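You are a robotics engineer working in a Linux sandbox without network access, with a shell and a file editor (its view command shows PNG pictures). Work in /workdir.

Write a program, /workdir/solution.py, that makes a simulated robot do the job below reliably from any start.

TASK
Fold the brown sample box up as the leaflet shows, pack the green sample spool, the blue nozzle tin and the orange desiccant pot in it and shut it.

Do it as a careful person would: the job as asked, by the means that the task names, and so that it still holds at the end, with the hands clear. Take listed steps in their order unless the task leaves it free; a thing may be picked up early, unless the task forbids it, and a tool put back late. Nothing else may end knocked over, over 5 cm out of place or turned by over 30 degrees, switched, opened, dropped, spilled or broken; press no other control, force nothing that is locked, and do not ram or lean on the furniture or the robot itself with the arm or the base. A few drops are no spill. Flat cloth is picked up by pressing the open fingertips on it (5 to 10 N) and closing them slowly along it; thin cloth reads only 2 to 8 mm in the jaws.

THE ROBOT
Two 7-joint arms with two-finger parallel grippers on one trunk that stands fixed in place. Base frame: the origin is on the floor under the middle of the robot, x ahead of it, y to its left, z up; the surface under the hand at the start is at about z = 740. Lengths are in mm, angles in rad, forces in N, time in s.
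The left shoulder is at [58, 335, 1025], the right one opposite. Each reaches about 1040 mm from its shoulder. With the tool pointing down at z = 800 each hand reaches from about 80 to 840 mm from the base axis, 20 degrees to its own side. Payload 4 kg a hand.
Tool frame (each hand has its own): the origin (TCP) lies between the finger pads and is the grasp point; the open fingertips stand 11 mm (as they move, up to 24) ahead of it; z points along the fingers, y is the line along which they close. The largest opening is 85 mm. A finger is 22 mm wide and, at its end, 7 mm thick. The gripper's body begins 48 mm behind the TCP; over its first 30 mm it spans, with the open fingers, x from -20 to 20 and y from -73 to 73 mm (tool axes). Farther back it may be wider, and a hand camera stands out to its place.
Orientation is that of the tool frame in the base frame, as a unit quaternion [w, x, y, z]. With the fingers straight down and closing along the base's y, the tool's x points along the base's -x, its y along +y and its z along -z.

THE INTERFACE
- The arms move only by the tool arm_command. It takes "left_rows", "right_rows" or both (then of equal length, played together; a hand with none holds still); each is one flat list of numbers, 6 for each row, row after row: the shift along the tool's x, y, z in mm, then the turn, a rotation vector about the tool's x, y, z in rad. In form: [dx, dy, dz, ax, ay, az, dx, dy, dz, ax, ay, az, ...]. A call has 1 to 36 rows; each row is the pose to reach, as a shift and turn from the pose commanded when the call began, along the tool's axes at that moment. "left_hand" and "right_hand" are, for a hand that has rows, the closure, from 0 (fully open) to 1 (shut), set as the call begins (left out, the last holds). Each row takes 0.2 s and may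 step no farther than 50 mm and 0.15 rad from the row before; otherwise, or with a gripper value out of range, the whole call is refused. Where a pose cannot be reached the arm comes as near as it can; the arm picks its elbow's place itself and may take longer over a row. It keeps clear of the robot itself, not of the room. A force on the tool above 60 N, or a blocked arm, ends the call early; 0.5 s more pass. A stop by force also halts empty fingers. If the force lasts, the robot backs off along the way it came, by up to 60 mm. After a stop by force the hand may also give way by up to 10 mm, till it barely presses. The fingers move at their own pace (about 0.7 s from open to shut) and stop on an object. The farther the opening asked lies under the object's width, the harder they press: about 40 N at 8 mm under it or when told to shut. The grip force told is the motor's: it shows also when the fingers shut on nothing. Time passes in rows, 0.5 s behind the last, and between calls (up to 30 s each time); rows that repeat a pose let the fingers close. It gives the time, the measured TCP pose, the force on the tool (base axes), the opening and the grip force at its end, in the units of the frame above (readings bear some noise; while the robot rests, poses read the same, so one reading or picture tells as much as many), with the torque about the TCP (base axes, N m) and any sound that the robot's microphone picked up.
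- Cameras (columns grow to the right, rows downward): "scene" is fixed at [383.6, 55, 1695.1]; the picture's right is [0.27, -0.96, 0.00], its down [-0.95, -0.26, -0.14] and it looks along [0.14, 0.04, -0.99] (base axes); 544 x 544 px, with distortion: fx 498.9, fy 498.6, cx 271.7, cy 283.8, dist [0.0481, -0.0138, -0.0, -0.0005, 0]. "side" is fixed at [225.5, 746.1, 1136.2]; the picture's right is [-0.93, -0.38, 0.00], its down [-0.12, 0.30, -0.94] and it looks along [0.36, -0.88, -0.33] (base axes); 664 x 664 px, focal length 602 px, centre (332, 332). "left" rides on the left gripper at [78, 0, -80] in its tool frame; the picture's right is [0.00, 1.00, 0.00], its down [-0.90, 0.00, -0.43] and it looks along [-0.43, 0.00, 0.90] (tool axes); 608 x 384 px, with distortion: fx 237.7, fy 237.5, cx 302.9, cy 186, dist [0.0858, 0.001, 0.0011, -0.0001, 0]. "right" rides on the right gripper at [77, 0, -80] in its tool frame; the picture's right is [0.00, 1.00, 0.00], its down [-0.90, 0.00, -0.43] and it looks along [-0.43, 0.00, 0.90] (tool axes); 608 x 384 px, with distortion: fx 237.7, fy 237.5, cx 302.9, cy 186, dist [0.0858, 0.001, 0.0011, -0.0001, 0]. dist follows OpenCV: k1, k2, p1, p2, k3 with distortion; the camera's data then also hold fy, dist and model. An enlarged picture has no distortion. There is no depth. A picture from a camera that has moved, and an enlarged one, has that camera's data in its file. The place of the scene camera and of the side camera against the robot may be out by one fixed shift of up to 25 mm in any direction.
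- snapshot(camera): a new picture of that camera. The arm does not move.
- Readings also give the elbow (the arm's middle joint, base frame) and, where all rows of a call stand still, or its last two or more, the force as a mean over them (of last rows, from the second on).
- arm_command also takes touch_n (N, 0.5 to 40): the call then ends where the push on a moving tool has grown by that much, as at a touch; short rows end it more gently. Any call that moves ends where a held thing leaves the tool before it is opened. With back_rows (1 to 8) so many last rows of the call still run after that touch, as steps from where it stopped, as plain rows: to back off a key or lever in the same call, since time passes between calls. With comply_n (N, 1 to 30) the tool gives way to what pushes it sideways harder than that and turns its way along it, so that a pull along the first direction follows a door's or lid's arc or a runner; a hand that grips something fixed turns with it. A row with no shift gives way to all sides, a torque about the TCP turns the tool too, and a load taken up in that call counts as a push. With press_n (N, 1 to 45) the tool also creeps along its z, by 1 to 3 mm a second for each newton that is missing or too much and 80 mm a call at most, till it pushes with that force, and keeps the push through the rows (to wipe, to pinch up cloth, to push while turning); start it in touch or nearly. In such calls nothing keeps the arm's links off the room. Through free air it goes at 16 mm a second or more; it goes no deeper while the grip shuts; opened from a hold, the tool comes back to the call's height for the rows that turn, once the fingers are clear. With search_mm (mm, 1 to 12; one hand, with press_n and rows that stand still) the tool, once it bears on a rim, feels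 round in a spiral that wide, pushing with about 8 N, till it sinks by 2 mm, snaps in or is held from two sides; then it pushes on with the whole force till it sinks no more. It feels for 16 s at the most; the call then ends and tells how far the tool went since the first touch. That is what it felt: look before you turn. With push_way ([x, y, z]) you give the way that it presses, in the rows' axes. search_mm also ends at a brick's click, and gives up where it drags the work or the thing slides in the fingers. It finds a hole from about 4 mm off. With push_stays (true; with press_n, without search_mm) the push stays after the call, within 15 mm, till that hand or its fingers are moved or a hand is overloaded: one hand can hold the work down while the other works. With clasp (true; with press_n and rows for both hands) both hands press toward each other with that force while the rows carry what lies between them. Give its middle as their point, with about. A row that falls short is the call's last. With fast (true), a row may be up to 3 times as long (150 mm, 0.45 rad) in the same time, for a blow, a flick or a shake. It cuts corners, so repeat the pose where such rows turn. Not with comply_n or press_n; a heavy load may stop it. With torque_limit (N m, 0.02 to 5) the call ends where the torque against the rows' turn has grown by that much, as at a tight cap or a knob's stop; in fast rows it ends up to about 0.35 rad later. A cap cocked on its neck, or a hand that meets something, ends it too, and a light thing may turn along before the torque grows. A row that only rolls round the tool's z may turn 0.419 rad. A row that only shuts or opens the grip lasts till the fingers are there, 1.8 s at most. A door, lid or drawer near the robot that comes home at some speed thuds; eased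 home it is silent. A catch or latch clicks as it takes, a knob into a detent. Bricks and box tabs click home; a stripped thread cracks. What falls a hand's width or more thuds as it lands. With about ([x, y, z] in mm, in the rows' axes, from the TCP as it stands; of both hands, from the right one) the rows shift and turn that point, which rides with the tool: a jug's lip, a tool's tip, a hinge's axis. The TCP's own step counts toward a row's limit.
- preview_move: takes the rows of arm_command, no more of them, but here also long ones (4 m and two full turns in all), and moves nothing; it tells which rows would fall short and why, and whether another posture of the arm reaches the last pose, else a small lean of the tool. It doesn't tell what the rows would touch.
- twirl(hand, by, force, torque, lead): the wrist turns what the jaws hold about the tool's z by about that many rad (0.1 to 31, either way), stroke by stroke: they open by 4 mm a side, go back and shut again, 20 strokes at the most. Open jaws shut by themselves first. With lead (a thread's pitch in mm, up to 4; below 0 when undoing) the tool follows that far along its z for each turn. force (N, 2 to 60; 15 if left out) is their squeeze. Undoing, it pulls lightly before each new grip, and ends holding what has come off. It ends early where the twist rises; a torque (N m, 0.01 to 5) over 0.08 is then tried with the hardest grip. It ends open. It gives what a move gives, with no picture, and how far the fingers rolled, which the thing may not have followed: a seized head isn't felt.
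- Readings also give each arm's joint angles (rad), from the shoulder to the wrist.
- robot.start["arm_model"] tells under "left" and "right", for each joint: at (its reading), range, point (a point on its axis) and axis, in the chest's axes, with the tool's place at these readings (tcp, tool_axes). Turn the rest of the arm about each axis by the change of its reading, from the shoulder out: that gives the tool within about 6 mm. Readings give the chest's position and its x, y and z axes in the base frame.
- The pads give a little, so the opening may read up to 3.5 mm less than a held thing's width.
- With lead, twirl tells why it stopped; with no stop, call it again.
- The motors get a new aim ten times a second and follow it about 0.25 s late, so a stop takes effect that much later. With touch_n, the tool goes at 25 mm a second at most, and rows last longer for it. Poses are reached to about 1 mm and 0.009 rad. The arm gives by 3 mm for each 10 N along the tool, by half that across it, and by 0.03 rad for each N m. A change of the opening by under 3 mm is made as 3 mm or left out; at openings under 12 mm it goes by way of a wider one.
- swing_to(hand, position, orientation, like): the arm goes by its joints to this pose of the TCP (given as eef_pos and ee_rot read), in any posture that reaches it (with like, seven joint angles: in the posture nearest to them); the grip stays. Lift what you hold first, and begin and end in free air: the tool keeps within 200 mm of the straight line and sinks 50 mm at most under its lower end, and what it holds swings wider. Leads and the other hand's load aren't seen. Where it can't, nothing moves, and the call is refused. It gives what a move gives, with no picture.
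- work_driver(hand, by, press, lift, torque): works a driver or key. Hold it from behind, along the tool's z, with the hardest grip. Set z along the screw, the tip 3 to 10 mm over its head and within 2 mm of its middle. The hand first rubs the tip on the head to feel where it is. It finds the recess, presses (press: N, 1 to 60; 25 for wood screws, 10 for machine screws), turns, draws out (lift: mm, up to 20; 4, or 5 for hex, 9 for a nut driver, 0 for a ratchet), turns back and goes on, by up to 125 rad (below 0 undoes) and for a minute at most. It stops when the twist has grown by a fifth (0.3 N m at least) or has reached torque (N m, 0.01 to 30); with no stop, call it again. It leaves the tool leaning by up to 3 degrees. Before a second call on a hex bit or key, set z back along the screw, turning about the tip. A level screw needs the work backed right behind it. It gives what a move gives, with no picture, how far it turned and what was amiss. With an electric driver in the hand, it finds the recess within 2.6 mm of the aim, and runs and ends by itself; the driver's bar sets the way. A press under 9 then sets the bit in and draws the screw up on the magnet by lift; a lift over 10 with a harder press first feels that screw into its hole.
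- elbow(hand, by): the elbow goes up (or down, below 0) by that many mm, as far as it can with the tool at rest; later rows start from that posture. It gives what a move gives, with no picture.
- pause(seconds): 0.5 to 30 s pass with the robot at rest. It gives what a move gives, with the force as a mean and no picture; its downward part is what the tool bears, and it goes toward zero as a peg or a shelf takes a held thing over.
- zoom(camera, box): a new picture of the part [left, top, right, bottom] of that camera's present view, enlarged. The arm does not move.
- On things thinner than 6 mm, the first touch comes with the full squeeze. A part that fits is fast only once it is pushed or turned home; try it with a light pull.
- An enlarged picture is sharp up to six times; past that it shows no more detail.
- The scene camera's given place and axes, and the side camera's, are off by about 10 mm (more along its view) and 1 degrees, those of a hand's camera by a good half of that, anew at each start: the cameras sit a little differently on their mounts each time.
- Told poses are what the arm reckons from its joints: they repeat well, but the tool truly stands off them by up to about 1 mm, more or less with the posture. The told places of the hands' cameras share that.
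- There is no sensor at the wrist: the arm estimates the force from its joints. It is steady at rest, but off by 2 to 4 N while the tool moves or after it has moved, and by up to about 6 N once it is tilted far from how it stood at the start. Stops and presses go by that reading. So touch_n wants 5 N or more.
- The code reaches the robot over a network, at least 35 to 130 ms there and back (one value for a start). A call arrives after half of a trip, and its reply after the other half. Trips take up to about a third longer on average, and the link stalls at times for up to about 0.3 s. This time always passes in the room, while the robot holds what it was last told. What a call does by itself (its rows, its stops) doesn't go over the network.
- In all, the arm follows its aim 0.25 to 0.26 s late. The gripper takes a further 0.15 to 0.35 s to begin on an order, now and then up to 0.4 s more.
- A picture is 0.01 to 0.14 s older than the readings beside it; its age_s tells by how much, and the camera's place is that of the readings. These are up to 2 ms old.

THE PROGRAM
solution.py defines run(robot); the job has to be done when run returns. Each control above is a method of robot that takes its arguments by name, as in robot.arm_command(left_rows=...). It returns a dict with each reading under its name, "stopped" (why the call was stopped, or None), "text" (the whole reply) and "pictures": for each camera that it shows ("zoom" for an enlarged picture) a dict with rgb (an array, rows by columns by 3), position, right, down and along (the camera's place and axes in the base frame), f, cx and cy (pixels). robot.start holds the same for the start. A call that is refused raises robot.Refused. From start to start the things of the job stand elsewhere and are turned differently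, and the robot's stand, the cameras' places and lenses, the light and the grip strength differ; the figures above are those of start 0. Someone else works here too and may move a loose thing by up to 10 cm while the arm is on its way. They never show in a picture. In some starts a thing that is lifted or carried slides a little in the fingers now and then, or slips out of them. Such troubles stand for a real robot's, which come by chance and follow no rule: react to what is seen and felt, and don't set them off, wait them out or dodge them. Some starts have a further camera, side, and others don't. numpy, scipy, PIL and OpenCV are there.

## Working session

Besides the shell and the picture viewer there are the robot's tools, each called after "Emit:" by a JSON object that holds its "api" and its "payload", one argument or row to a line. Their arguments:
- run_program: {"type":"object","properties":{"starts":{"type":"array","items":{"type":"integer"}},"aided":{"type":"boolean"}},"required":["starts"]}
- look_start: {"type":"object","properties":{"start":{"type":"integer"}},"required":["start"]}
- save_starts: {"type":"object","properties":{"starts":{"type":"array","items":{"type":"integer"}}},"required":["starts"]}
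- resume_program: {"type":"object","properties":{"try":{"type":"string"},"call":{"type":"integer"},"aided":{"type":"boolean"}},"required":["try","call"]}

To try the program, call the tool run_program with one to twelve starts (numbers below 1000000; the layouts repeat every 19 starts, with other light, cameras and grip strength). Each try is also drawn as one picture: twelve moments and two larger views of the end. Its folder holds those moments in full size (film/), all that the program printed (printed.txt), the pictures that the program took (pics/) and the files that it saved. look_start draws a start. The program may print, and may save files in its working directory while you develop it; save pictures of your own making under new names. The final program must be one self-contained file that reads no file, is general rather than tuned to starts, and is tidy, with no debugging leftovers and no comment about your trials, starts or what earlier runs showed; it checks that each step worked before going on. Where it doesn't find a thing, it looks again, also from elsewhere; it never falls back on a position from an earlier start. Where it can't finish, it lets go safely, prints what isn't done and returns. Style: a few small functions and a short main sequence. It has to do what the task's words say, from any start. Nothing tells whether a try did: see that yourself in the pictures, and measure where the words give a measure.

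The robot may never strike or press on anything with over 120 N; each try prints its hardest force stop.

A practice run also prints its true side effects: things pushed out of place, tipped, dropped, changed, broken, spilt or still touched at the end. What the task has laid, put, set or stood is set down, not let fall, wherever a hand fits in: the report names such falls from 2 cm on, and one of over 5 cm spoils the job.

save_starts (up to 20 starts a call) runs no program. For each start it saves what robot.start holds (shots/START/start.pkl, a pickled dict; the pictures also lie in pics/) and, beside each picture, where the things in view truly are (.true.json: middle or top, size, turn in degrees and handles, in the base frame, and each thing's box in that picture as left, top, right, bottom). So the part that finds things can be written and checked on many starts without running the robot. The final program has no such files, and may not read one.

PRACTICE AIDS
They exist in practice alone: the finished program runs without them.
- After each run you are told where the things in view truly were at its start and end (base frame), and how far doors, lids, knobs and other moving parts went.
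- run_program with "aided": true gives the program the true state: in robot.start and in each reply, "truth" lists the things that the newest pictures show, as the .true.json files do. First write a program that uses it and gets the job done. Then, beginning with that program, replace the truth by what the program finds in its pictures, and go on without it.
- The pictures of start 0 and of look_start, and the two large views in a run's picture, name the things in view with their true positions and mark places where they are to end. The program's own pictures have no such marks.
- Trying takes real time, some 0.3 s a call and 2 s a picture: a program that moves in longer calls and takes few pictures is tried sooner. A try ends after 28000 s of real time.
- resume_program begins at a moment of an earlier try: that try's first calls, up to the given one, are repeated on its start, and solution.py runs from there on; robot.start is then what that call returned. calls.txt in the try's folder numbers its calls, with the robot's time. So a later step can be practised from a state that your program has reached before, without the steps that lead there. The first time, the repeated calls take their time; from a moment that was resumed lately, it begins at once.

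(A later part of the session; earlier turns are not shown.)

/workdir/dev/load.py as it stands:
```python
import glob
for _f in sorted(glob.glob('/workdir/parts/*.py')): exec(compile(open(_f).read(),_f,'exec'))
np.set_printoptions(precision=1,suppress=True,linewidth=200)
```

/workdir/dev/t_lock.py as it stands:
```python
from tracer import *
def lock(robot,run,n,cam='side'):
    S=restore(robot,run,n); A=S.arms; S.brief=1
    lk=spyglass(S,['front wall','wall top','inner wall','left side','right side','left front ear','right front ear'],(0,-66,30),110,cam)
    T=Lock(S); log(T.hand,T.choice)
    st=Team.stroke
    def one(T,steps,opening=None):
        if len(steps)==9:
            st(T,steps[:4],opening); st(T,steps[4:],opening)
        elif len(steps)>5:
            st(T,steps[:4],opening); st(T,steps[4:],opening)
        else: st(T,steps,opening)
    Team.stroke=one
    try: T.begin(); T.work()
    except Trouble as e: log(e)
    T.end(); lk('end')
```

```bash
cd /workdir && ls && wc -l parts/*.py && cat solution.py && cat dev/tracer.py && cat dev/logs.sh
```

```text
dev
parts
pics
runs
shots
solution.py
start0
  100 parts/a_geom.py
  205 parts/b_arms.py
  254 parts/c_sight.py
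  125 parts/c_zscene.py
  361 parts/d_steps.py
  212 parts/e_main.py
 1257 total
import sys; sys.path.insert(0,'/workdir/dev')
from t_lock import *
def run(robot):
    c=robot.pause(seconds=.5)['clock']
    lock(robot,*(('065',113) if c<268 else ('073_start24',129) if c<278 else ('073_start1',130,'scene')))
"""Runs the real program with logging against the truth (when aided)."""
import load
from exp import *
import time,traceback,json
N=[0]; LAST={}
def tb():
    b=TRUE.get('brown sample box'); return b and Frame(*b['centre'][:2],b['yaw'])
NAMES={'lid flap':'flap','left lid wing':'left wing','right lid wing':'right wing'}
def true_bends(): return {NAMES.get(n,n):t['now'] for n,t in TRUE.items() if 'now' in t}
class Robot:
    def __init__(s,r): s.r=r; s.start=r.start; s.Refused=r.Refused; take(r.start); s.clock=0; s.n=0
    def __getattr__(s,name):
        def f(**k):
            r=getattr(s.r,name)(**k); s.n+=1; LAST['new']=take(r) if name in('snapshot','zoom') else {}; s.clock=r.get('clock',s.clock)
            if name in('snapshot','zoom'): c='zoom' if name=='zoom' else k['camera']; LAST[c]=r['pictures'][c]; LAST[c+'_new']=LAST['new']
            h=re.findall('heard:.*',r['text'])
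            if r.get('stopped') or h or ('short by' in r['text'] and name!='preview_move'): log(f"   t{s.clock:.0f} #{s.n}",(r.get('stopped') or '')[:70],*h,*[x[:120] for x in re.findall('.*short by.*',r['text'])])
            return r
        return f
def pack(p): return {**p,'rgb':cv2.imencode('.png',p['rgb'])[1]}
def state(S): return dict(box=np.r_[S.box.origin[:2],S.box.yaw],bends=dict(S.bends),top=S.top,items={n:np.r_[f.origin[:2],f.yaw] for n,f in S.items.items()},lenses={c:(l.error.copy(),l.white) for c,l in S.lenses.items()},aim={h:a.copy() for h,a in S.arms.aim.items()})
def install():
    look=Scene.look
    def look2(S,aims={}):
        before=state(S); t=time.time()
        try: look(S,aims)
        finally:
            R=S.arms.robot; T=tb(); B=true_bends(); new=set(LAST.get('scene_new',{}))|set(LAST.get('zoom_new',{})); new={NAMES.get(n,n) for n in new}
            pickle.dump(dict(before=before,after=state(S),aims=aims,wide=pack(LAST['scene']),close=pack(LAST['zoom']),true=dict(TRUE),new=new),open(f'look{R.n:03d}.pkl','wb'))
            d=lambda f,g:np.r_[g.local(f.origin)[:2],wrap(f.yaw-g.yaw)]
            msg=f'  look t{R.clock:.0f} #{R.n} box {np.r_[S.box.origin[:2],S.box.yaw]}'
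            if T: msg+=f' err {d(S.box,T)} '+' '.join(f"{short(n)}={B[n]:.0f}"+(f'~{S.bends[n]:.0f}' if n in aims else '') for n in B if n in aims or (abs(B[n])>1.5 and abs(B[n]-LAST.get('B',{}).get(n,0))>4))
            else: msg+=' '+' '.join(f'{short(n)}~{S.bends[n]:.0f}' for n in aims)
            LAST['B']=B
            for n in ITEMS:
                f=S.items.get(n); t=TRUE.get(n)
                if not f: msg+=f' NO {n[-4:]}'
                elif t and np.linalg.norm(f.origin[:2]-t['centre'][:2])>5: msg+=f" {n[-4:]} off {f.origin[:2]-t['centre'][:2]}"
                if t and t.get('tilt',0)>10: msg+=f" {n[-4:]} tilt {t['tilt']}"
            log(msg)
    Scene.look=look2
    att=load.attempt
    def att2(S,step):
        log(type(step).__name__,getattr(step,'name',''),step.hand,f'{step.cost:.0f}',step.choice if step.choice is not None else '')
        ok=att(S,step)
        if not ok: log('  NOT DONE')
        if isinstance(step,Pack) and tb() and step.name in TRUE: log('   at',tb().local(np.array(TRUE[step.name]['centre'])-[0,0,740]))
        return ok
    load.attempt=att2
    fi=load.find_item
    def fi2(view,item,middle,stray):
        f=fi(view,item,middle,stray)
        if stray<20:
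            n=[n for n in ITEMS if ITEMS[n] is item][0]; t=TRUE.get(n)
            log('   hover',f and (round(f.score,2),f.origin[:2]-middle[:2]),t and f and f.origin[:2]-t['centre'][:2])
        return f
    load.find_item=fi2
    load.print=lambda *a:log('  !',*a)
def traced(robot):
    install()
    try: load.run(Robot(robot))
    except Exception: log(traceback.format_exc())
def restore(robot,run,n):
    """The scene as it was after look n of that run."""
    install(); d=pickle.load(open(glob.glob(f'/workdir/runs/{run}*/look{n:03d}.pkl')[0],'rb'))['after']
    robot.start=dict(robot.pause(seconds=0.5)); R=Robot(robot); R.n=n+1; A=Arms(R); A.aim=d['aim']; S=Scene(A)
    S.box=Frame(*d['box']); S.bends=d['bends']; S.top=d['top']; S.items={n:Frame(*v) for n,v in d['items'].items()}
    for c,(e,w) in d['lenses'].items(): S.lenses[c].error,S.lenses[c].white=e,w
    return S

def spyglass(S,names,point=(0,-66,30),size=120,cam='side'):
    """Logs true bends after every stroke."""
    R=S.arms.robot; stroke=Team.stroke
    def lk(tag=''):
        new=view(R.r,S.box.world(point),size,cam); B=true_bends(); R.n+=1
        log(f'    t{R.clock:.0f}',tag,' '.join(f"{short(n)}={B[n]:.0f}"+('' if n in {NAMES.get(k,k) for k in new} else '?') for n in names if n in B),*[f'{h[0]} {spin(S.arms.give(h),-S.box.yaw)} w{S.arms.opening(h):.1f}/{S.arms.reading[h+"_gripper_force"]:.0f}N' for h in HANDS if S.arms.opening(h)>2 or not getattr(S,'brief',0)])
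    def st(T,*a,**k): stroke(T,*a,**k); lk()
    Team.stroke=st; return lk
#!/bin/bash
# prints the logs of the newest (or given) run number
n=${1:-$(ls /workdir/runs | sort | tail -1 | cut -d_ -f1)}
for d in /workdir/runs/${n}_*; do echo "== $(basename $d)"; cat $d/log.txt; done; date
```

```bash
cd /workdir && cat parts/a_geom.py parts/b_arms.py
```

```text
"""Folds the sample box, packs it and shuts it.

Lengths are in mm, angles in degrees, and heights count from the table top.  The box
frame has its origin in the middle of the box's floor, x to the right, y toward the lid.
A pose is [x, y, z, heading, lean x, lean y]: the tip of the shut fingers, the side
that the hand's camera is on, and the way that the hand leans over from upright.
"""
import copy
import itertools
import re
from collections import namedtuple

import cv2
import numpy as np
from scipy.optimize import least_squares
from scipy.spatial.transform import Rotation

HANDS = ('left', 'right')
TABLE = 740.
TIP = 24.           # the shut fingertips stand this far ahead of the TCP
FINGER = 11.        # half the width of a finger


class Trouble(Exception):
    """A step did not go as planned."""


# ---------------------------------------------------------------- geometry

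def sin(angle):
    return np.sin(np.radians(angle))


def cos(angle):
    return np.cos(np.radians(angle))


def wrap(angle):
    return (angle + 180) % 360 - 180


def bearing(vector):
    return np.degrees(np.arctan2(vector[..., 1], vector[..., 0]))


def unit(angle):
    return np.array([cos(angle), sin(angle)])


def spin(points, angle):
    """Points turned about the upright axis."""
    points = np.array(points, float)
    points[..., :2] = points[..., :2] @ np.array([unit(angle), unit(angle + 90)])
    return points


def tool_axes(poses):
    """The tool's axes, as columns, for one pose or many."""
    heading, lean_x, lean_y = np.radians(np.asarray(poses, float)[..., 3:]).T
    zero = 0 * heading
    lean = Rotation.from_rotvec(np.transpose([-lean_y, lean_x, zero]))
    return (lean * Rotation.from_rotvec(np.transpose([zero, zero, heading]))).as_matrix() * [1, -1, -1]


def raised(pose, height):
    return np.r_[pose[:2], max(pose[2], height), pose[3:]]


def refine(path, step=45., turn=8.):
    """The path cut into pieces no longer than step and turn, without its first pose."""
    pieces = []
    for a, b in zip(path[:-1], path[1:]):
        d = b - a
        n = int(max(np.linalg.norm(d[:3]) / step, (abs(d[3]) + np.linalg.norm(d[4:])) / turn)) + 1
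        pieces.append(np.linspace(a, b, n + 1)[1:])
    return np.concatenate(pieces)


class Frame:
    """A place and a heading on the table."""

    def __init__(self, x, y, yaw):
        self.origin, self.yaw = np.array([x, y, 0.]), yaw

    def world(self, points):
        return self.origin + spin(points, self.yaw)

    def local(self, points):
        return spin(np.asarray(points) - self.origin, -self.yaw)

    def part(self, x, y, yaw):
        """The frame that stands at x, y and yaw in this one."""
        return Frame(*self.world([x, y, 0])[:2], self.yaw + yaw)

    def near(self, other, mm):
        """Whether no part of the box would lie much farther apart than this in the two frames."""
        return np.linalg.norm(self.origin - other.origin) + 2 * abs(wrap(self.yaw - other.yaw)) < mm

    def pose(self, point, heading, lean=(0, 0)):
        return np.r_[self.world(point), self.yaw + heading, spin(lean, self.yaw)]
# ---------------------------------------------------------------- the arms

SHOULDER = {'left': np.array([58., 335., 285.]), 'right': np.array([58., -335., 285.])}
PARK = {'left': np.array([350., 400., 170.]), 'right': np.array([350., -400., 170.])}
UPPER_ARM, FOREARM, WRIST = 420.8, 314.3, 333.5
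TRAVEL = 95.        # the fingertips cross the work at this height
# Balls that cover a hand: place in the tool's axes, from the fingertips, radius, and shift along y as it opens.
HAND = np.array([[x, y * side, -z, radius, share * side] for side in (-1, 1) for x, y, z, radius, share in
                 [(-5, 3, 7, 7, .5), (5, 3, 7, 7, .5), (0, 3, 22, 11, .5), (0, 8, 38, 13, .5), (0, 24, 52, 18, .4),
                  (0, 46, 76, 21, .1), (56, 25, 162, 23, 0)]]
                + [[0, 0, -80, 30, 0], [-36, 0, -116, 24, 0], [80, 0, -108, 24, 0], [52, 0, -130, 14, 0]]
                + [[0, 0, -z, 40, 0] for z in range(115, 270, 30)] + [[0, 0, -300, 44, 0], [0, 0, -WRIST, 44, 0]])
RADII = np.r_[HAND[:, 3], [44] * 6, 55, 55]


def outreach(hand, poses):
    """From the shoulder to the wrist."""
    return poses[..., :3] - WRIST * tool_axes(poses)[..., 2] - SHOULDER[hand]


def twist(hand, poses):
    """How far the wrist is turned from the middle of its range."""
    return poses[..., 3] - bearing(outreach(hand, poses))


def unwound(hand, path):
    """The path, with the whole turns that keep the wrist nearest to the middle of its range."""
    path = np.array(path, float)
    path[..., 3] -= 360 * np.round(np.mean(twist(hand, path)) / 360)
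    return path


def arm_balls(hand, poses, opening=0.):
    """The middles of the balls that cover the hand and its arm, at each pose."""
    out = outreach(hand, poses)
    span = np.linalg.norm(out, axis=1, keepdims=True)
    along = out / span
    side = np.cross([0, 0, 1], along)
    side /= np.linalg.norm(side, axis=1, keepdims=True)
    foot = np.minimum((UPPER_ARM ** 2 - FOREARM ** 2 + span ** 2) / (2 * span), UPPER_ARM)
    swivel = -0.17 * twist(hand, poses)[:, None]
    elbow = along * foot + np.sqrt(UPPER_ARM ** 2 - foot ** 2) * (
        cos(swivel) * np.cross(along, side) + sin(swivel) * side)
    arm = [out + (elbow - out) * t for t in np.arange(1, 8) / 7] + [elbow * 0.75]
    places = HAND[:, :3] + np.outer(HAND[:, 4], [0, opening, 0])
    fingers = poses[:, None, :3] + np.einsum('nij,mj->nmi', tool_axes(poses), places)
    return np.concatenate([fingers, SHOULDER[hand] + np.stack(arm, 1)], 1)


def gap(balls, others, radii):
    """The least room between an arm's balls and other balls."""
    a, b = balls.reshape(-1, 3), others.reshape(-1, 3)
    squares = (a * a).sum(1)[:, None] + (b * b).sum(1) - 2 * a @ b.T
    return (np.sqrt(abs(squares)) - np.resize(RADII, len(a))[:, None] - np.resize(radii, len(b))).min()


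def compliance(hand, pose):
    """The matrix that tells by how many mm the fingertips give for each newton."""
    out = outreach(hand, pose)
    span = np.linalg.norm(out)
    give = span / 850 * np.outer([0.39, 0, 1], [0.39, 0, 1]) + np.diag([0.74, span / 620, 0])
    return spin(spin(give, bearing(out)).T, bearing(out))


def pressing(hand, pose, force):
    """The aim that makes fingertips at this pose push with this force."""
    return pose + np.r_[compliance(hand, pose) @ force, 0, 0, 0]


def parked(hand, pose):
    """The pose at the side from which the hand comes to this one, and to which it returns."""
    return np.r_[PARK[hand], bearing(PARK[hand] - SHOULDER[hand]) + 0.85 * twist(hand, pose), 0, 0]


def way_in(hand, pose, height=TRAVEL):
    return [raised(parked(hand, pose), height), raised(pose, height), pose]


class Arms:
    """Moves the hands through poses and keeps the latest readings."""

    def __init__(self, robot):
        self.robot, self.reading, self.clicks, self.aim = robot, robot.start, 0, {}
        for hand, sense in zip(HANDS, (-1, 1)):
            wrist = np.degrees(self.reading[hand + '_joint angles'][6])
            self.aim[hand] = np.array([0, 0, 0, sense * wrist, 0, 0])
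            self.aim[hand] = self.pose(hand)

    def pose(self, hand):
        """Where the hand is measured to be."""
        axes = Rotation.from_quat(np.roll(self.reading[hand + '_ee_rot'], -1)).as_matrix()
        tip = self.reading[hand + '_eef_pos'] + TIP * axes[:, 2] - [0, 0, TABLE]
        lean = np.degrees(np.arccos(np.clip(-axes[2, 2], -1, 1))) * unit(bearing(-axes[:, 2]))
        upright = tool_axes([0, 0, 0, 0, *lean]).T @ axes[:, 0]
        near = self.aim[hand][3]
        return np.r_[tip, near + wrap(-bearing(upright) - near), lean]

    def give(self, hand):
        """How far the hand is pushed off its aim: a measure of the force on it."""
        return (self.pose(hand) - self.aim[hand])[:3]

    def opening(self, hand):
        return self.reading[hand + '_gripper_width']

    def call(self, control, **arguments):
        self.reading = getattr(self.robot, control)(**arguments)
        self.clicks += ''.join(re.findall('heard:.*', self.reading['text'])).count('click')
        return self.reading

    def rows(self, hand, poses):
        start, axes = tool_axes(self.aim[hand]), tool_axes(poses)
        shift = poses[:, :3] - TIP * axes[..., 2] - (self.aim[hand][:3] - TIP * start[:, 2])
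        return np.c_[shift @ start, Rotation.from_matrix(start.T @ axes).as_rotvec()].ravel().tolist()

    def move(self, paths, openings=None, step=45., carrying=False, **options):
        """Runs each hand through its poses, all in the same calls."""
        paths = {h: refine(np.vstack([self.aim[h], p]), step) for h, p in paths.items()}
        count = max(map(len, paths.values()))
        paths = {h: np.vstack([p] + [p[-1]] * (count - len(p))) for h, p in paths.items()}
        grips = {h + '_hand': 1 - mm / 85 for h, mm in (openings or {}).items()}
        while count:
            turned = np.max([abs(p[:, 3:] - self.aim[h][3:]).sum(1) for h, p in paths.items()], 0)
            n = min(36, count, *np.flatnonzero(turned > 165))
            rows = {h + '_rows': self.rows(h, p[:n]) for h, p in paths.items()}
            self.call('arm_command', **rows, **grips, **options)
            self.aim.update({h: p[n - 1] for h, p in paths.items()})
            stop = self.reading['stopped'] or ''
            short = re.search(r'(\w+) hand out of reach.*?row (\d+)', self.reading['text'])
            if short and not stop:
                self.aim.update({h: p[int(short[2]) - 1] for h, p in paths.items()}, **{short[1]: self.pose(short[1])})
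                raise Trouble('a pose is out of reach')
            if stop:
                self.aim.update({h: self.pose(h) for h in paths})
                if carrying or 'left the tool' not in stop:
                    raise Trouble(stop)
                done = int(re.search(r'row (\d+)', stop)[1]) - 1
                return self.move({h: p[done:] for h, p in paths.items()}, openings, step, **options)
            paths, count = {h: p[n:] for h, p in paths.items()}, count - n

    def grip(self, hand, opening):
        self.move({hand: [self.aim[hand]] * 2}, {hand: opening})

    def wait(self, seconds):
        self.call('pause', seconds=seconds)

    def park(self, *hands, height=TRAVEL):
        """Lifts the hands and takes them to the sides, one after the other."""
        for hand in hands:
            if np.linalg.norm(self.aim[hand][:2] - PARK[hand][:2]) > 5:
                self.move({hand: way_in(hand, self.aim[hand], height)[1::-1]})
                if np.linalg.norm(self.give(hand)) > 5:
                    self.aim[hand] = self.pose(hand)

    def can_follow(self, plan):
        """Whether the robot finds that a parked hand reaches all of this plan."""
        poses = refine(np.array([self.aim[plan.hand], *way_in(plan.hand, plan.path[0])[:2]]), 150, 45)
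        poses = np.vstack([poses, plan.path[::len(plan.path) // 20 + 1]])
        return 'short by' not in self.robot.preview_move(**{plan.hand + '_rows': self.rows(plan.hand, poses)})['text']

    def enter(self, hand, pose, opening=0., height=TRAVEL):
        """Brings a parked hand to above the pose."""
        self.move({hand: way_in(hand, pose, height)[:2]}, {hand: opening})


def strain(hand, path, obstacles):
    """How awkward the path is for this arm; infinite where it can't be done."""
    span = np.linalg.norm(outreach(hand, path), axis=1)
    room = gap(arm_balls(hand, path), obstacles[:, :3], obstacles[:, 3])
    if span.max() > 715 or span.min() < 280 or room < 0 or path[:, 0].min() < 200:
        return np.inf
    return (max(0, span.max() - 660) ** 2 / 150 + max(0, 12 - room) + np.linalg.norm(path[:, 4:], axis=1).max() / 3
            + (abs(twist(hand, path)).max() / 120) ** 4 + span.max() / 200)


Plan = namedtuple('Plan', 'cost hand choice path balls')


def ranked(options, obstacles, height=TRAVEL):
    """Plans for either hand from options, (cost, choice, path), the easiest first."""
    plans = []
    for (cost, choice, path), hand in itertools.product(options, HANDS):
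        path = unwound(hand, path)
        cost += strain(hand, path, obstacles)
        if np.isfinite(cost):
            sweep = [refine(np.array(way_in(hand, path[0], height)), 45, 30), refine(np.vstack([path[0], path]), 40, 10)]
            plans.append(Plan(cost, hand, choice, path, arm_balls(hand, np.vstack(sweep))))
    if not plans:
        raise Trouble('no hand can get there')
    return sorted(plans, key=lambda plan: plan.cost)


def best_pair(workers, holders, mismatch):
    """The cost of the working and the holding hand that go best together, and these two."""
    best = np.inf, None, None
    for work in workers:
        for hold in holders:
            if work.cost + hold.cost >= best[0]:
                break
            cost = work.cost + hold.cost + mismatch(work.choice, hold.path[0])
            if hold.hand != work.hand and cost < best[0]:
                room = gap(work.balls, arm_balls(hold.hand, hold.path), RADII)
                cost += max(0, 35 - room) ** 2 / 40 if room > 6 else np.inf
                if cost < best[0]:
                    best = cost, work, hold
    return best
```

```bash
cd /workdir && cat parts/c_sight.py parts/c_zscene.py
```

```text
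# ---------------------------------------------------------------- the shapes

# Each panel's parent, the way it points from its crease, and its outline, flat, from that crease on.
# The middle panels are given by their right half, the paired ones by the right one.
MIDDLE = {'floor': (None, 90, [(91.5, -69), (91.5, 69)]),
          'front wall': ('floor', -90, [(92.5, -69), (92.5, -110.1)]),
          'wall top': ('front wall', -90, [(88.3, -110.1), (88, -116.9)]),
          'inner wall': ('wall top', -90, [(88, -116.9), (85.5, -155)]),
          'back wall': ('floor', 90, [(91.3, 69), (91.3, 110.2)]),
          'lid': ('back wall', 90, [(87, 110.2), (87, 238)]),
          'flap': ('lid', 90, [(81.5, 238), (70.5, 270.3)])}
PAIRED = {'side': ('floor', 0, [(91.5, -65.7), (132.3, -65.7), (132.3, 65.7), (91.5, 65.7)]),
          'front ear': ('side', -90, [(94.4, -65.7), (94.4, -117.5), (120, -117.5), (130.3, -97.5), (130.3, -65.7)]),
          'back ear': ('side', 90, [(94.4, 65.7), (94.4, 113.5), (121, 113.5), (130.3, 94), (130.3, 65.7)]),
          'wing': ('lid', 0, [(87, 116.2), (93, 117.5), (100, 123), (113, 141), (119, 153), (119, 219), (87, 231)]),
          'tab': ('inner wall', -90, [(33, -155), (35, -157.6), (65, -157.6), (67, -155)])}
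SIDES = {'left': -1, 'right': 1}
PANELS = {name: (parent, way, np.vstack([half, np.flipud(half) * [-1, 1]])) for name, (parent, way, half) in MIDDLE.items()}
PANELS.update({f'{hand} {name}': (parent if parent in MIDDLE else f'{hand} {parent}', 90 + side * (way - 90),
                                  np.multiply(outline, [side, 1]))
               for name, (parent, way, outline) in PAIRED.items() for hand, side in SIDES.items()})


def prism(outline, low, high):
    return np.array([np.column_stack([outline, [z] * len(outline)]) for z in (low, high)])


def folded(bends):
    """The corners of each panel's two faces in the box frame, when the creases are bent by these angles."""
    moves, panels = {None: (np.eye(3), 0)}, {}
    for name, (parent, way, outline) in PANELS.items():
        (axes, shift), root = moves[parent], np.append(outline[0], 1.5)
        turn = cv2.Rodrigues(np.append(unit(way - 90), 0) * np.radians(bends.get(name, 0)))[0]
        axes, shift = moves[name] = axes @ turn, shift + axes @ (root - turn @ root)
        panels[name] = prism(outline, 0, 3) @ axes.T + shift
    return panels


def disc(radius):
    return radius * unit(np.arange(0, 360, 15)).T


def oblong(length, width):
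    return np.array([(1, 1), (-1, 1), (-1, -1), (1, -1)]) * [length / 2, width / 2]


# ---------------------------------------------------------------- pictures

GRAIN = 2.          # the size of a pixel in a plan of the table


class Lens:
    """What is learnt about a camera: how far its told place is off, turn and shift, and how it shows the table."""

    def __init__(self):
        self.error, self.white = np.zeros(6), None


class View:
    """A picture, as its warmth, greenness and light against the table's, and a mask of what is known in it."""

    def __init__(self, picture, lens):
        red, green, blue = cv2.split(np.log(cv2.GaussianBlur(np.float32(picture['rgb']), (0, 0), 0.7) + 6))
        tones = np.dstack([red - blue, green - (red + blue) / 2, green])
        if lens.white is None:
            bright = tones[green > np.percentile(green, 55)]
            lens.white = np.median(bright[bright[:, 0] < np.percentile(bright[:, 0], 60)], axis=0)
        self.picture, self.error, self.tones, self.known = picture, lens.error, tones - lens.white, 0 * green

    def camera(self):
        axes = np.array([self.picture[k] for k in ('right', 'down', 'along')])
        return (self.picture['position'] - [0, 0, TABLE] + self.error[3:] @ axes,
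                cv2.Rodrigues(np.radians(self.error[:3]))[0] @ axes)

    def pixels(self, points):
        position, axes = self.camera()
        x, y, depth = np.moveaxis((points - position) @ axes.T, -1, 0)
        x, y = x / np.maximum(depth, 1), y / np.maximum(depth, 1)
        k1, k2, p1, p2, k3 = self.picture.get('dist', [0] * 5)
        r = np.minimum(x * x + y * y, 3)
        gain = 1 + r * (k1 + r * (k2 + r * k3))
        x, y = x * gain + 2 * p1 * x * y + p2 * (r + 2 * x * x), y * gain + 2 * p2 * x * y + p1 * (r + 2 * y * y)
        return np.stack([self.picture['cx'] + self.picture['f'] * x,
                         self.picture['cy'] + self.picture.get('fy', self.picture['f']) * y], -1)

    def shadow(self, points):
        """The places on the table that these points hide."""
        position = self.camera()[0]
        return (position + (points - position) * position[2] / (position[2] - points[..., 2:]))[..., :2]

    def plan(self, likeness, middle, reach):
        """A likeness, and what is known, laid flat on the table round middle, with x along the rows."""
        steps = GRAIN * np.arange(-(reach // GRAIN), reach // GRAIN + 1)
        x, y = np.meshgrid(middle[0] + steps, middle[1] + steps)
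        pixels = self.pixels(np.dstack([x, y, 0 * x]))
        return likeness(*cv2.split(sample(self.tones, pixels))), sample(self.known, pixels)

    def cover(self, frame, solids):
        """A mask of what these solids hide."""
        mask = 0 * self.known
        for corners in solids:
            paint(mask, self.pixels(frame.world(corners)), 1)
        return mask


def sample(image, pixels):
    return cv2.remap(image, np.float32(pixels), None, cv2.INTER_LINEAR)


def paint(canvas, corners, value):
    hull = cv2.convexHull(np.int32(np.round(corners.reshape(-1, 2) * 16)))
    cv2.fillConvexPoly(canvas, hull, value, shift=4)


def morph(plan, operation, mm):
    size = int(mm / GRAIN) | 1
    return cv2.morphologyEx(plan, operation, cv2.getStructuringElement(cv2.MORPH_ELLIPSE, (size, size)))


def ramp(values, none, full):
    return np.clip((values - none) / (full - none), 0, 1)


def brown(warm, green, light):
    return ramp(warm, 0.14, 0.32) * ramp(warm, 1., 0.8) * ramp(light, -2.2, -1.8)


def blue(warm, green, light):
    return morph(ramp(warm, -0.16, -0.34), cv2.MORPH_CLOSE, 38)


def black(warm, green, light):
    dark = ramp(morph(light, cv2.MORPH_BLACKHAT, 74), 0.3, 0.7) * ramp(warm, 0.25, 0.1)
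    return morph(dark, cv2.MORPH_CLOSE, 18)


def lettered(warm, green, light):
    detail = ramp(morph(light, cv2.MORPH_GRADIENT, 4), 0.07, 0.14)
    return morph(detail, cv2.MORPH_CLOSE, 14) * (1 - brown(warm, green, light))


def bare(warm, green, light):
    return np.float32((morph(light, cv2.MORPH_GRADIENT, 4) < 0.15) & (abs(warm) < 0.14) & (green < 0.1) & (light > -0.55))


def stencil(view, frame, solids, reach):
    """Weights that compare the plan of these solids with a rim round them."""
    half = int(reach // GRAIN)
    inside = np.zeros((2 * half + 1, 2 * half + 1), np.float32)
    for corners in solids:
        paint(inside, (view.shadow(frame.world(corners)) - frame.origin[:2]) / GRAIN + half, 1)
    rim = morph(inside, cv2.MORPH_DILATE, 18) - inside
    return inside / max(inside.sum(), 1) - rim / max(rim.sum(), 1)


def match(view, likeness, solids, middle, stray, yaws):
    """The frame within stray of middle in which the solids best cover the likeness, and how well, up to 1."""
    reach = max(np.linalg.norm(view.shadow(middle + c) - middle[:2], axis=-1).max() for c in solids) + 30
    plan, known = view.plan(likeness, middle, reach + stray)
    found = []
    for yaw in yaws:
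        scores = cv2.matchTemplate(plan * (1 - known), stencil(view, Frame(*middle[:2], yaw), solids, reach), cv2.TM_CCORR)
        _, score, _, place = cv2.minMaxLoc(scores)
        found.append((Frame(*middle[:2] + GRAIN * np.subtract(place, len(scores) // 2), yaw), score))
    return max(found, key=lambda entry: entry[1])


def outline_hits(view, frame, panels, reach):
    """Points on the box's outline, the outward normal at each in the picture, and where along it the card ends."""
    points, aheads = [], []
    for corners in panels:
        for a, b in zip(corners.swapaxes(0, 1), np.roll(corners, -1, 1).swapaxes(0, 1)):
            length = np.linalg.norm(b[0] - a[0])
            for t in np.arange(3, length - 2, 5):
                points.append(a + (b - a) * t / length)
                aheads.append(points[-1][0] + (b - a)[0] / length)
    points = np.array(points)
    faces = view.pixels(frame.world(points))
    normals = unit(bearing(view.pixels(frame.world(aheads)) - faces[:, 0]) + 90).T
    across = lambda image, middles, steps: sample(image, middles[:, None] + normals[:, None] * np.c_[steps])
    beside = across(view.cover(frame, panels), faces.mean(1), [-5, -3, 3, 5]) @ [0.5, 0.5, -0.5, -0.5]
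    normals *= np.sign(beside)[:, None]
    outer = np.arange(len(points)), np.einsum('nfk,nk->nf', faces, normals).argmax(1)
    steps = np.arange(-reach - 1, reach + 1.1, 0.25)
    warm = np.clip(across(view.tones, faces[outer], steps)[..., 0], -0.1, 0.7)
    drop = warm[:, :-8] - warm[:, 8:]
    peak = np.maximum(drop - 0.7 * drop.max(1, keepdims=True), 0)
    ends = peak @ steps[4:-4] / (peak.sum(1) + 1e-9)
    within, beyond = across(view.tones, faces[outer] + normals * ends[:, None], [-3, 3]).transpose(1, 2, 0)
    good = (abs(beside) > 0.9) & (drop.max(1) > 0.12) & (brown(*within) > 0.5) & beyond.any(0)
    return points[outer][good], normals[good], (np.sum(faces[outer] * normals, 1) + ends)[good]


CAMERA_ERROR = np.array([1, 1, 1, 12, 12, 12])      # how far a camera is usually off


def fit_box(views, frame, bends, errors=()):
    """The frame that lays the box's outline on the views, and how many points agree; errors are fitted with it."""
    def misses(guess):
        for error, values in zip(errors, guess[3:].reshape(-1, 6)):
            error[:] = values
        return np.concatenate([np.sum(view.pixels(Frame(*guess[:3]).world(points)) * normals, 1) - ends
                               for view, (points, normals, ends) in zip(views, hits)])

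    def costs(guess):
        miss = misses(guess)
        return np.r_[miss / np.hypot(1, 4 * miss / reach) ** 0.75, (guess[:3] - start) / 50,
                     3 * (guess[3:].reshape(-1, 6) / CAMERA_ERROR).ravel()]

    start = np.r_[frame.origin[:2], frame.yaw]
    guess = np.concatenate([start, *errors])
    for reach in (12, 8, 5, 3, 2) if errors else (8, 4, 2):
        hits = [outline_hits(view, Frame(*guess[:3]), folded(bends).values(), reach) for view in views]
        guess = least_squares(costs, guess).x
    return Frame(*guess[:3]), np.sum(abs(misses(guess)) < 1)


# Each item's length, width and height, its place in the box, its likeness, and the shape of that.
Item = namedtuple('Item', 'size place likeness shape')
ITEMS = {'blue nozzle tin': Item((59, 39, 20), (10, 10), blue, prism(oblong(58, 38), 10, 20)),
         'green sample spool': Item((56, 56, 24), (-45, 10), black, prism(disc(28), 0, 24)),
         'orange desiccant pot': Item((35, 35, 28), (54, 10), lettered, prism(disc(18.5), 0, 28))}


def find_item(view, item, middle, stray):
    """The item's frame within stray of middle, or None; it is then known in the view."""
    yaws = range(0, 180, 3) if item.size[0] != item.size[1] else [0]
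    frame, _ = match(view, item.likeness, [item.shape], middle, stray, yaws[::4])
    frame, score = match(view, item.likeness, [item.shape], frame.origin, 16, yaws)
    frame.score = score
    if score > 0.45:
        view.known = np.maximum(view.known, view.cover(frame, [item.shape * [1.2, 1.2, 1]]))
        return frame


def clear_top(view, box):
    """The corners of the oblong of table round the flat blank on which nothing but the items stands."""
    view.known = np.maximum(view.known, view.cover(box, folded({}).values()))
    plan, known = view.plan(bare, box.origin, 500)
    clear = morph(np.maximum(plan, morph(known, cv2.MORPH_DILATE, 18)), cv2.MORPH_CLOSE, 4)
    clear, middle = cv2.morphologyEx(clear, cv2.MORPH_OPEN, np.ones((31, 31))), len(clear) // 2
    run = lambda shares: middle + np.array([-np.argmax(np.r_[shares[middle::-1], 0] < 0.8),
                                            np.argmax(np.r_[shares[middle:], 0] < 0.8)])
    rows = run(clear[:, middle - 10:middle + 50].mean(1))
    columns = run(clear[slice(*rows)].mean(0))
    rows = run(clear[:, slice(*columns)].mean(1))
    return box.origin[:2] + GRAIN * (np.c_[columns, rows] - middle)


def fit_bends(view, frame, bends, aims):
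    """The bends, on the way from those given to the aims, with which the box best covers the card."""
    card = 2 * brown(*cv2.split(view.tones)) - 1
    stage = lambda t: {**bends, **{name: bends.get(name, 0) * (1 - t) + aim * t for name, aim in aims.items()}}
    return stage(max(np.linspace(0, 1, 13), key=lambda t: np.vdot(card, view.cover(frame, folded(stage(t)).values())) + 100 * t))
# ---------------------------------------------------------------- the scene

class Scene:
    """Where the box and the items are, how the box is folded, and where the table is clear."""

    def __init__(self, arms):
        self.arms, self.lenses = arms, {camera: Lens() for camera in ('scene', *HANDS)}
        self.box, self.bends, self.items, self.top = Frame(520, 0, 0), {}, {}, None

    def view(self, camera):
        return View(self.arms.robot.snapshot(camera=camera)['pictures'][camera], self.lenses[camera])

    def close_up(self, wide):
        """The box, enlarged out of the scene camera's view."""
        pixels = wide.pixels(self.box.world(np.vstack([self.corners(), self.corners() * [1, 1, 0]])))
        half = min(np.ptp(pixels, axis=0).max() / 2 + 22, len(wide.known) / 2 - 1)
        middle = np.clip((pixels.min(0) + pixels.max(0)) / 2, half, len(wide.known) - half)
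        reply = self.arms.robot.zoom(camera='scene', box=np.r_[middle - half, middle + half].astype(int).tolist())
        return View(reply['pictures']['zoom'], self.lenses['scene'])

    def hand_views(self, hand, target):
        """Pictures of a place from two spots and from opposite sides, which tell the hand camera's errors."""
        toward = target[:2] - SHOULDER[hand][:2]
        spot = SHOULDER[hand][:2] + toward * min(1, 580 / np.linalg.norm(toward))
        now, views = self.arms.aim[hand][3], []
        poses = sorted((unwound(hand, np.r_[spot, 260, self.box.yaw + heading, 0, 0]) for heading in (0, 180)),
                       key=lambda pose: abs(pose[3] - now))
        for pose in [poses[0] - [170, 0, 0, 0, 0, 0]] + poses:
            self.arms.move({hand: [pose] * 3}, {hand: 85})
            views.append(self.view(hand))
        self.arms.park(hand)
        return views

    def corners(self):
        return np.concatenate(list(folded(self.bends).values()), 1).reshape(-1, 3)

    def locate(self, view, stray, turn, bends=None):
        """The box's frame as this view shows it, near where it was, or None."""
        bends = {**self.bends, **(bends or {})}
        frame, score = match(view, brown, folded(bends).values(), self.box.origin, stray,
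                             self.box.yaw + np.arange(-turn, turn + 1, 4))
        return fit_box([view], frame, bends)[0] if score > 0.3 else None

    def survey(self):
        """Finds the flat blank, and on it the errors of all cameras; then the items and the clear part of the table."""
        for _ in range(3):
            wide = self.view('scene')
            rough = self.box = self.locate(wide, 300, 180) or self.box
            close = self.close_up(wide)
            views = [view for hand in HANDS for view in self.hand_views(hand, rough.world([0, 90, 0]))]
            self.box = self.locate(views[1], 300, 180) or rough
            self.lenses['scene'].error[3:] += wide.camera()[1] @ (self.box.origin - rough.origin)
            self.box, _ = fit_box([close] + views, self.box, {}, [lens.error for lens in self.lenses.values()])
            if all(fit_box([view], self.box, {})[0].near(self.box, 5) for view in (close, views[2], views[5])):
                self.find_items(wide, self.box.world([0, 55, 0]), 400)
                self.top = clear_top(wide, self.box)
                return self.look()
            self.lenses = {camera: Lens() for camera in self.lenses}
        raise Trouble('the flat box is not to be found')

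    def find_items(self, view, middle, stray):
        found = {name: find_item(view, item, middle, stray) for name, item in ITEMS.items()}
        self.items = {name: frame for name, frame in found.items() if frame}

    def search(self, name):
        """Looks with the hands' cameras for an item that the scene camera doesn't show."""
        middle = np.r_[self.top.mean(0), 0]
        for hand in HANDS:
            for view in self.hand_views(hand, middle):
                frame = find_item(view, ITEMS[name], middle, np.ptp(self.top, axis=0).max() / 2)
                if frame:
                    self.items[name] = frame
                    return
        raise Trouble(f'the {name} is not to be found')

    def look(self, aims={}):
        """Finds the box and the items afresh, and how far the creases named in aims have come toward them."""
        wide = self.view('scene')
        box = self.locate(wide, 130, 24, aims) or self.locate(wide, 350, 180, aims)
        if not box:
            raise Trouble('the box is out of sight')
        self.box = box
        close = self.close_up(wide)
        self.box, _ = fit_box([close], self.box, {**self.bends, **aims})
        if aims:
            self.bends = fit_bends(close, self.box, self.bends, aims)
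            self.box, _ = fit_box([close], self.box, self.bends)
        self.find_items(wide, np.r_[self.top.mean(0), 0], np.ptp(self.top, axis=0).max() / 2)

    def confirm(self):
        """Makes sure, with a hand about to come down, that the box is still in its place."""
        box = self.locate(self.view('scene'), 130, 12)
        if box and not box.near(self.box, 8):
            raise Trouble('the box has been moved')

    def packed(self, name):
        return name in self.items and all(abs(self.box.local(self.items[name].origin)[:2]) < (75, 52))

    def obstacles(self, but=None):
        """Balls that cover the loose items, and a huge one for all that stands behind the clear part of the table."""
        balls = [[*frame.world([x, 0, size[2] / 2]), size[1] / 2 + 2]
                 for name, frame in self.items.items() if name != but and not self.packed(name)
                 for size in [ITEMS[name].size] for x in np.unique(np.array([-0.7, 0.7]) * (size[0] - size[1]))]
        return np.array(balls + [[self.top[1, 0] + 9000, 0, 0, 9000]])

    def allows(self, plan):
        """Whether the robot agrees to a plan; in a scene without arms, steps are only rehearsed."""
        return not self.arms or self.arms.can_follow(plan)

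    def brink(self, point):
        """Whether a finger that feels along the table toward this point might catch on something."""
        (front, right), (_, left) = self.top
        return abs(point[0] - front) < 10 or not right + 32 < point[1] < left - 32

    def passable(self, frames):
        """Whether the box can slide through these frames without running into anything."""
        hull = cv2.convexHull(np.float32(self.corners()[:, :2]))
        (_, right), (back, left) = self.top

        def room(frame):
            x, y, _ = frame.world(np.c_[hull[:, 0], 0 * hull[:, 0, 0]]).T
            return np.array([back - x.max(), y.min() - right, left - y.max()] + [
                -cv2.pointPolygonTest(hull, frame.local(ball[:3])[:2], True) - ball[3] for ball in self.obstacles()[:-1]])

        return np.all([room(frame) for frame in frames] >= np.minimum(room(self.box) - 1, 8))
```

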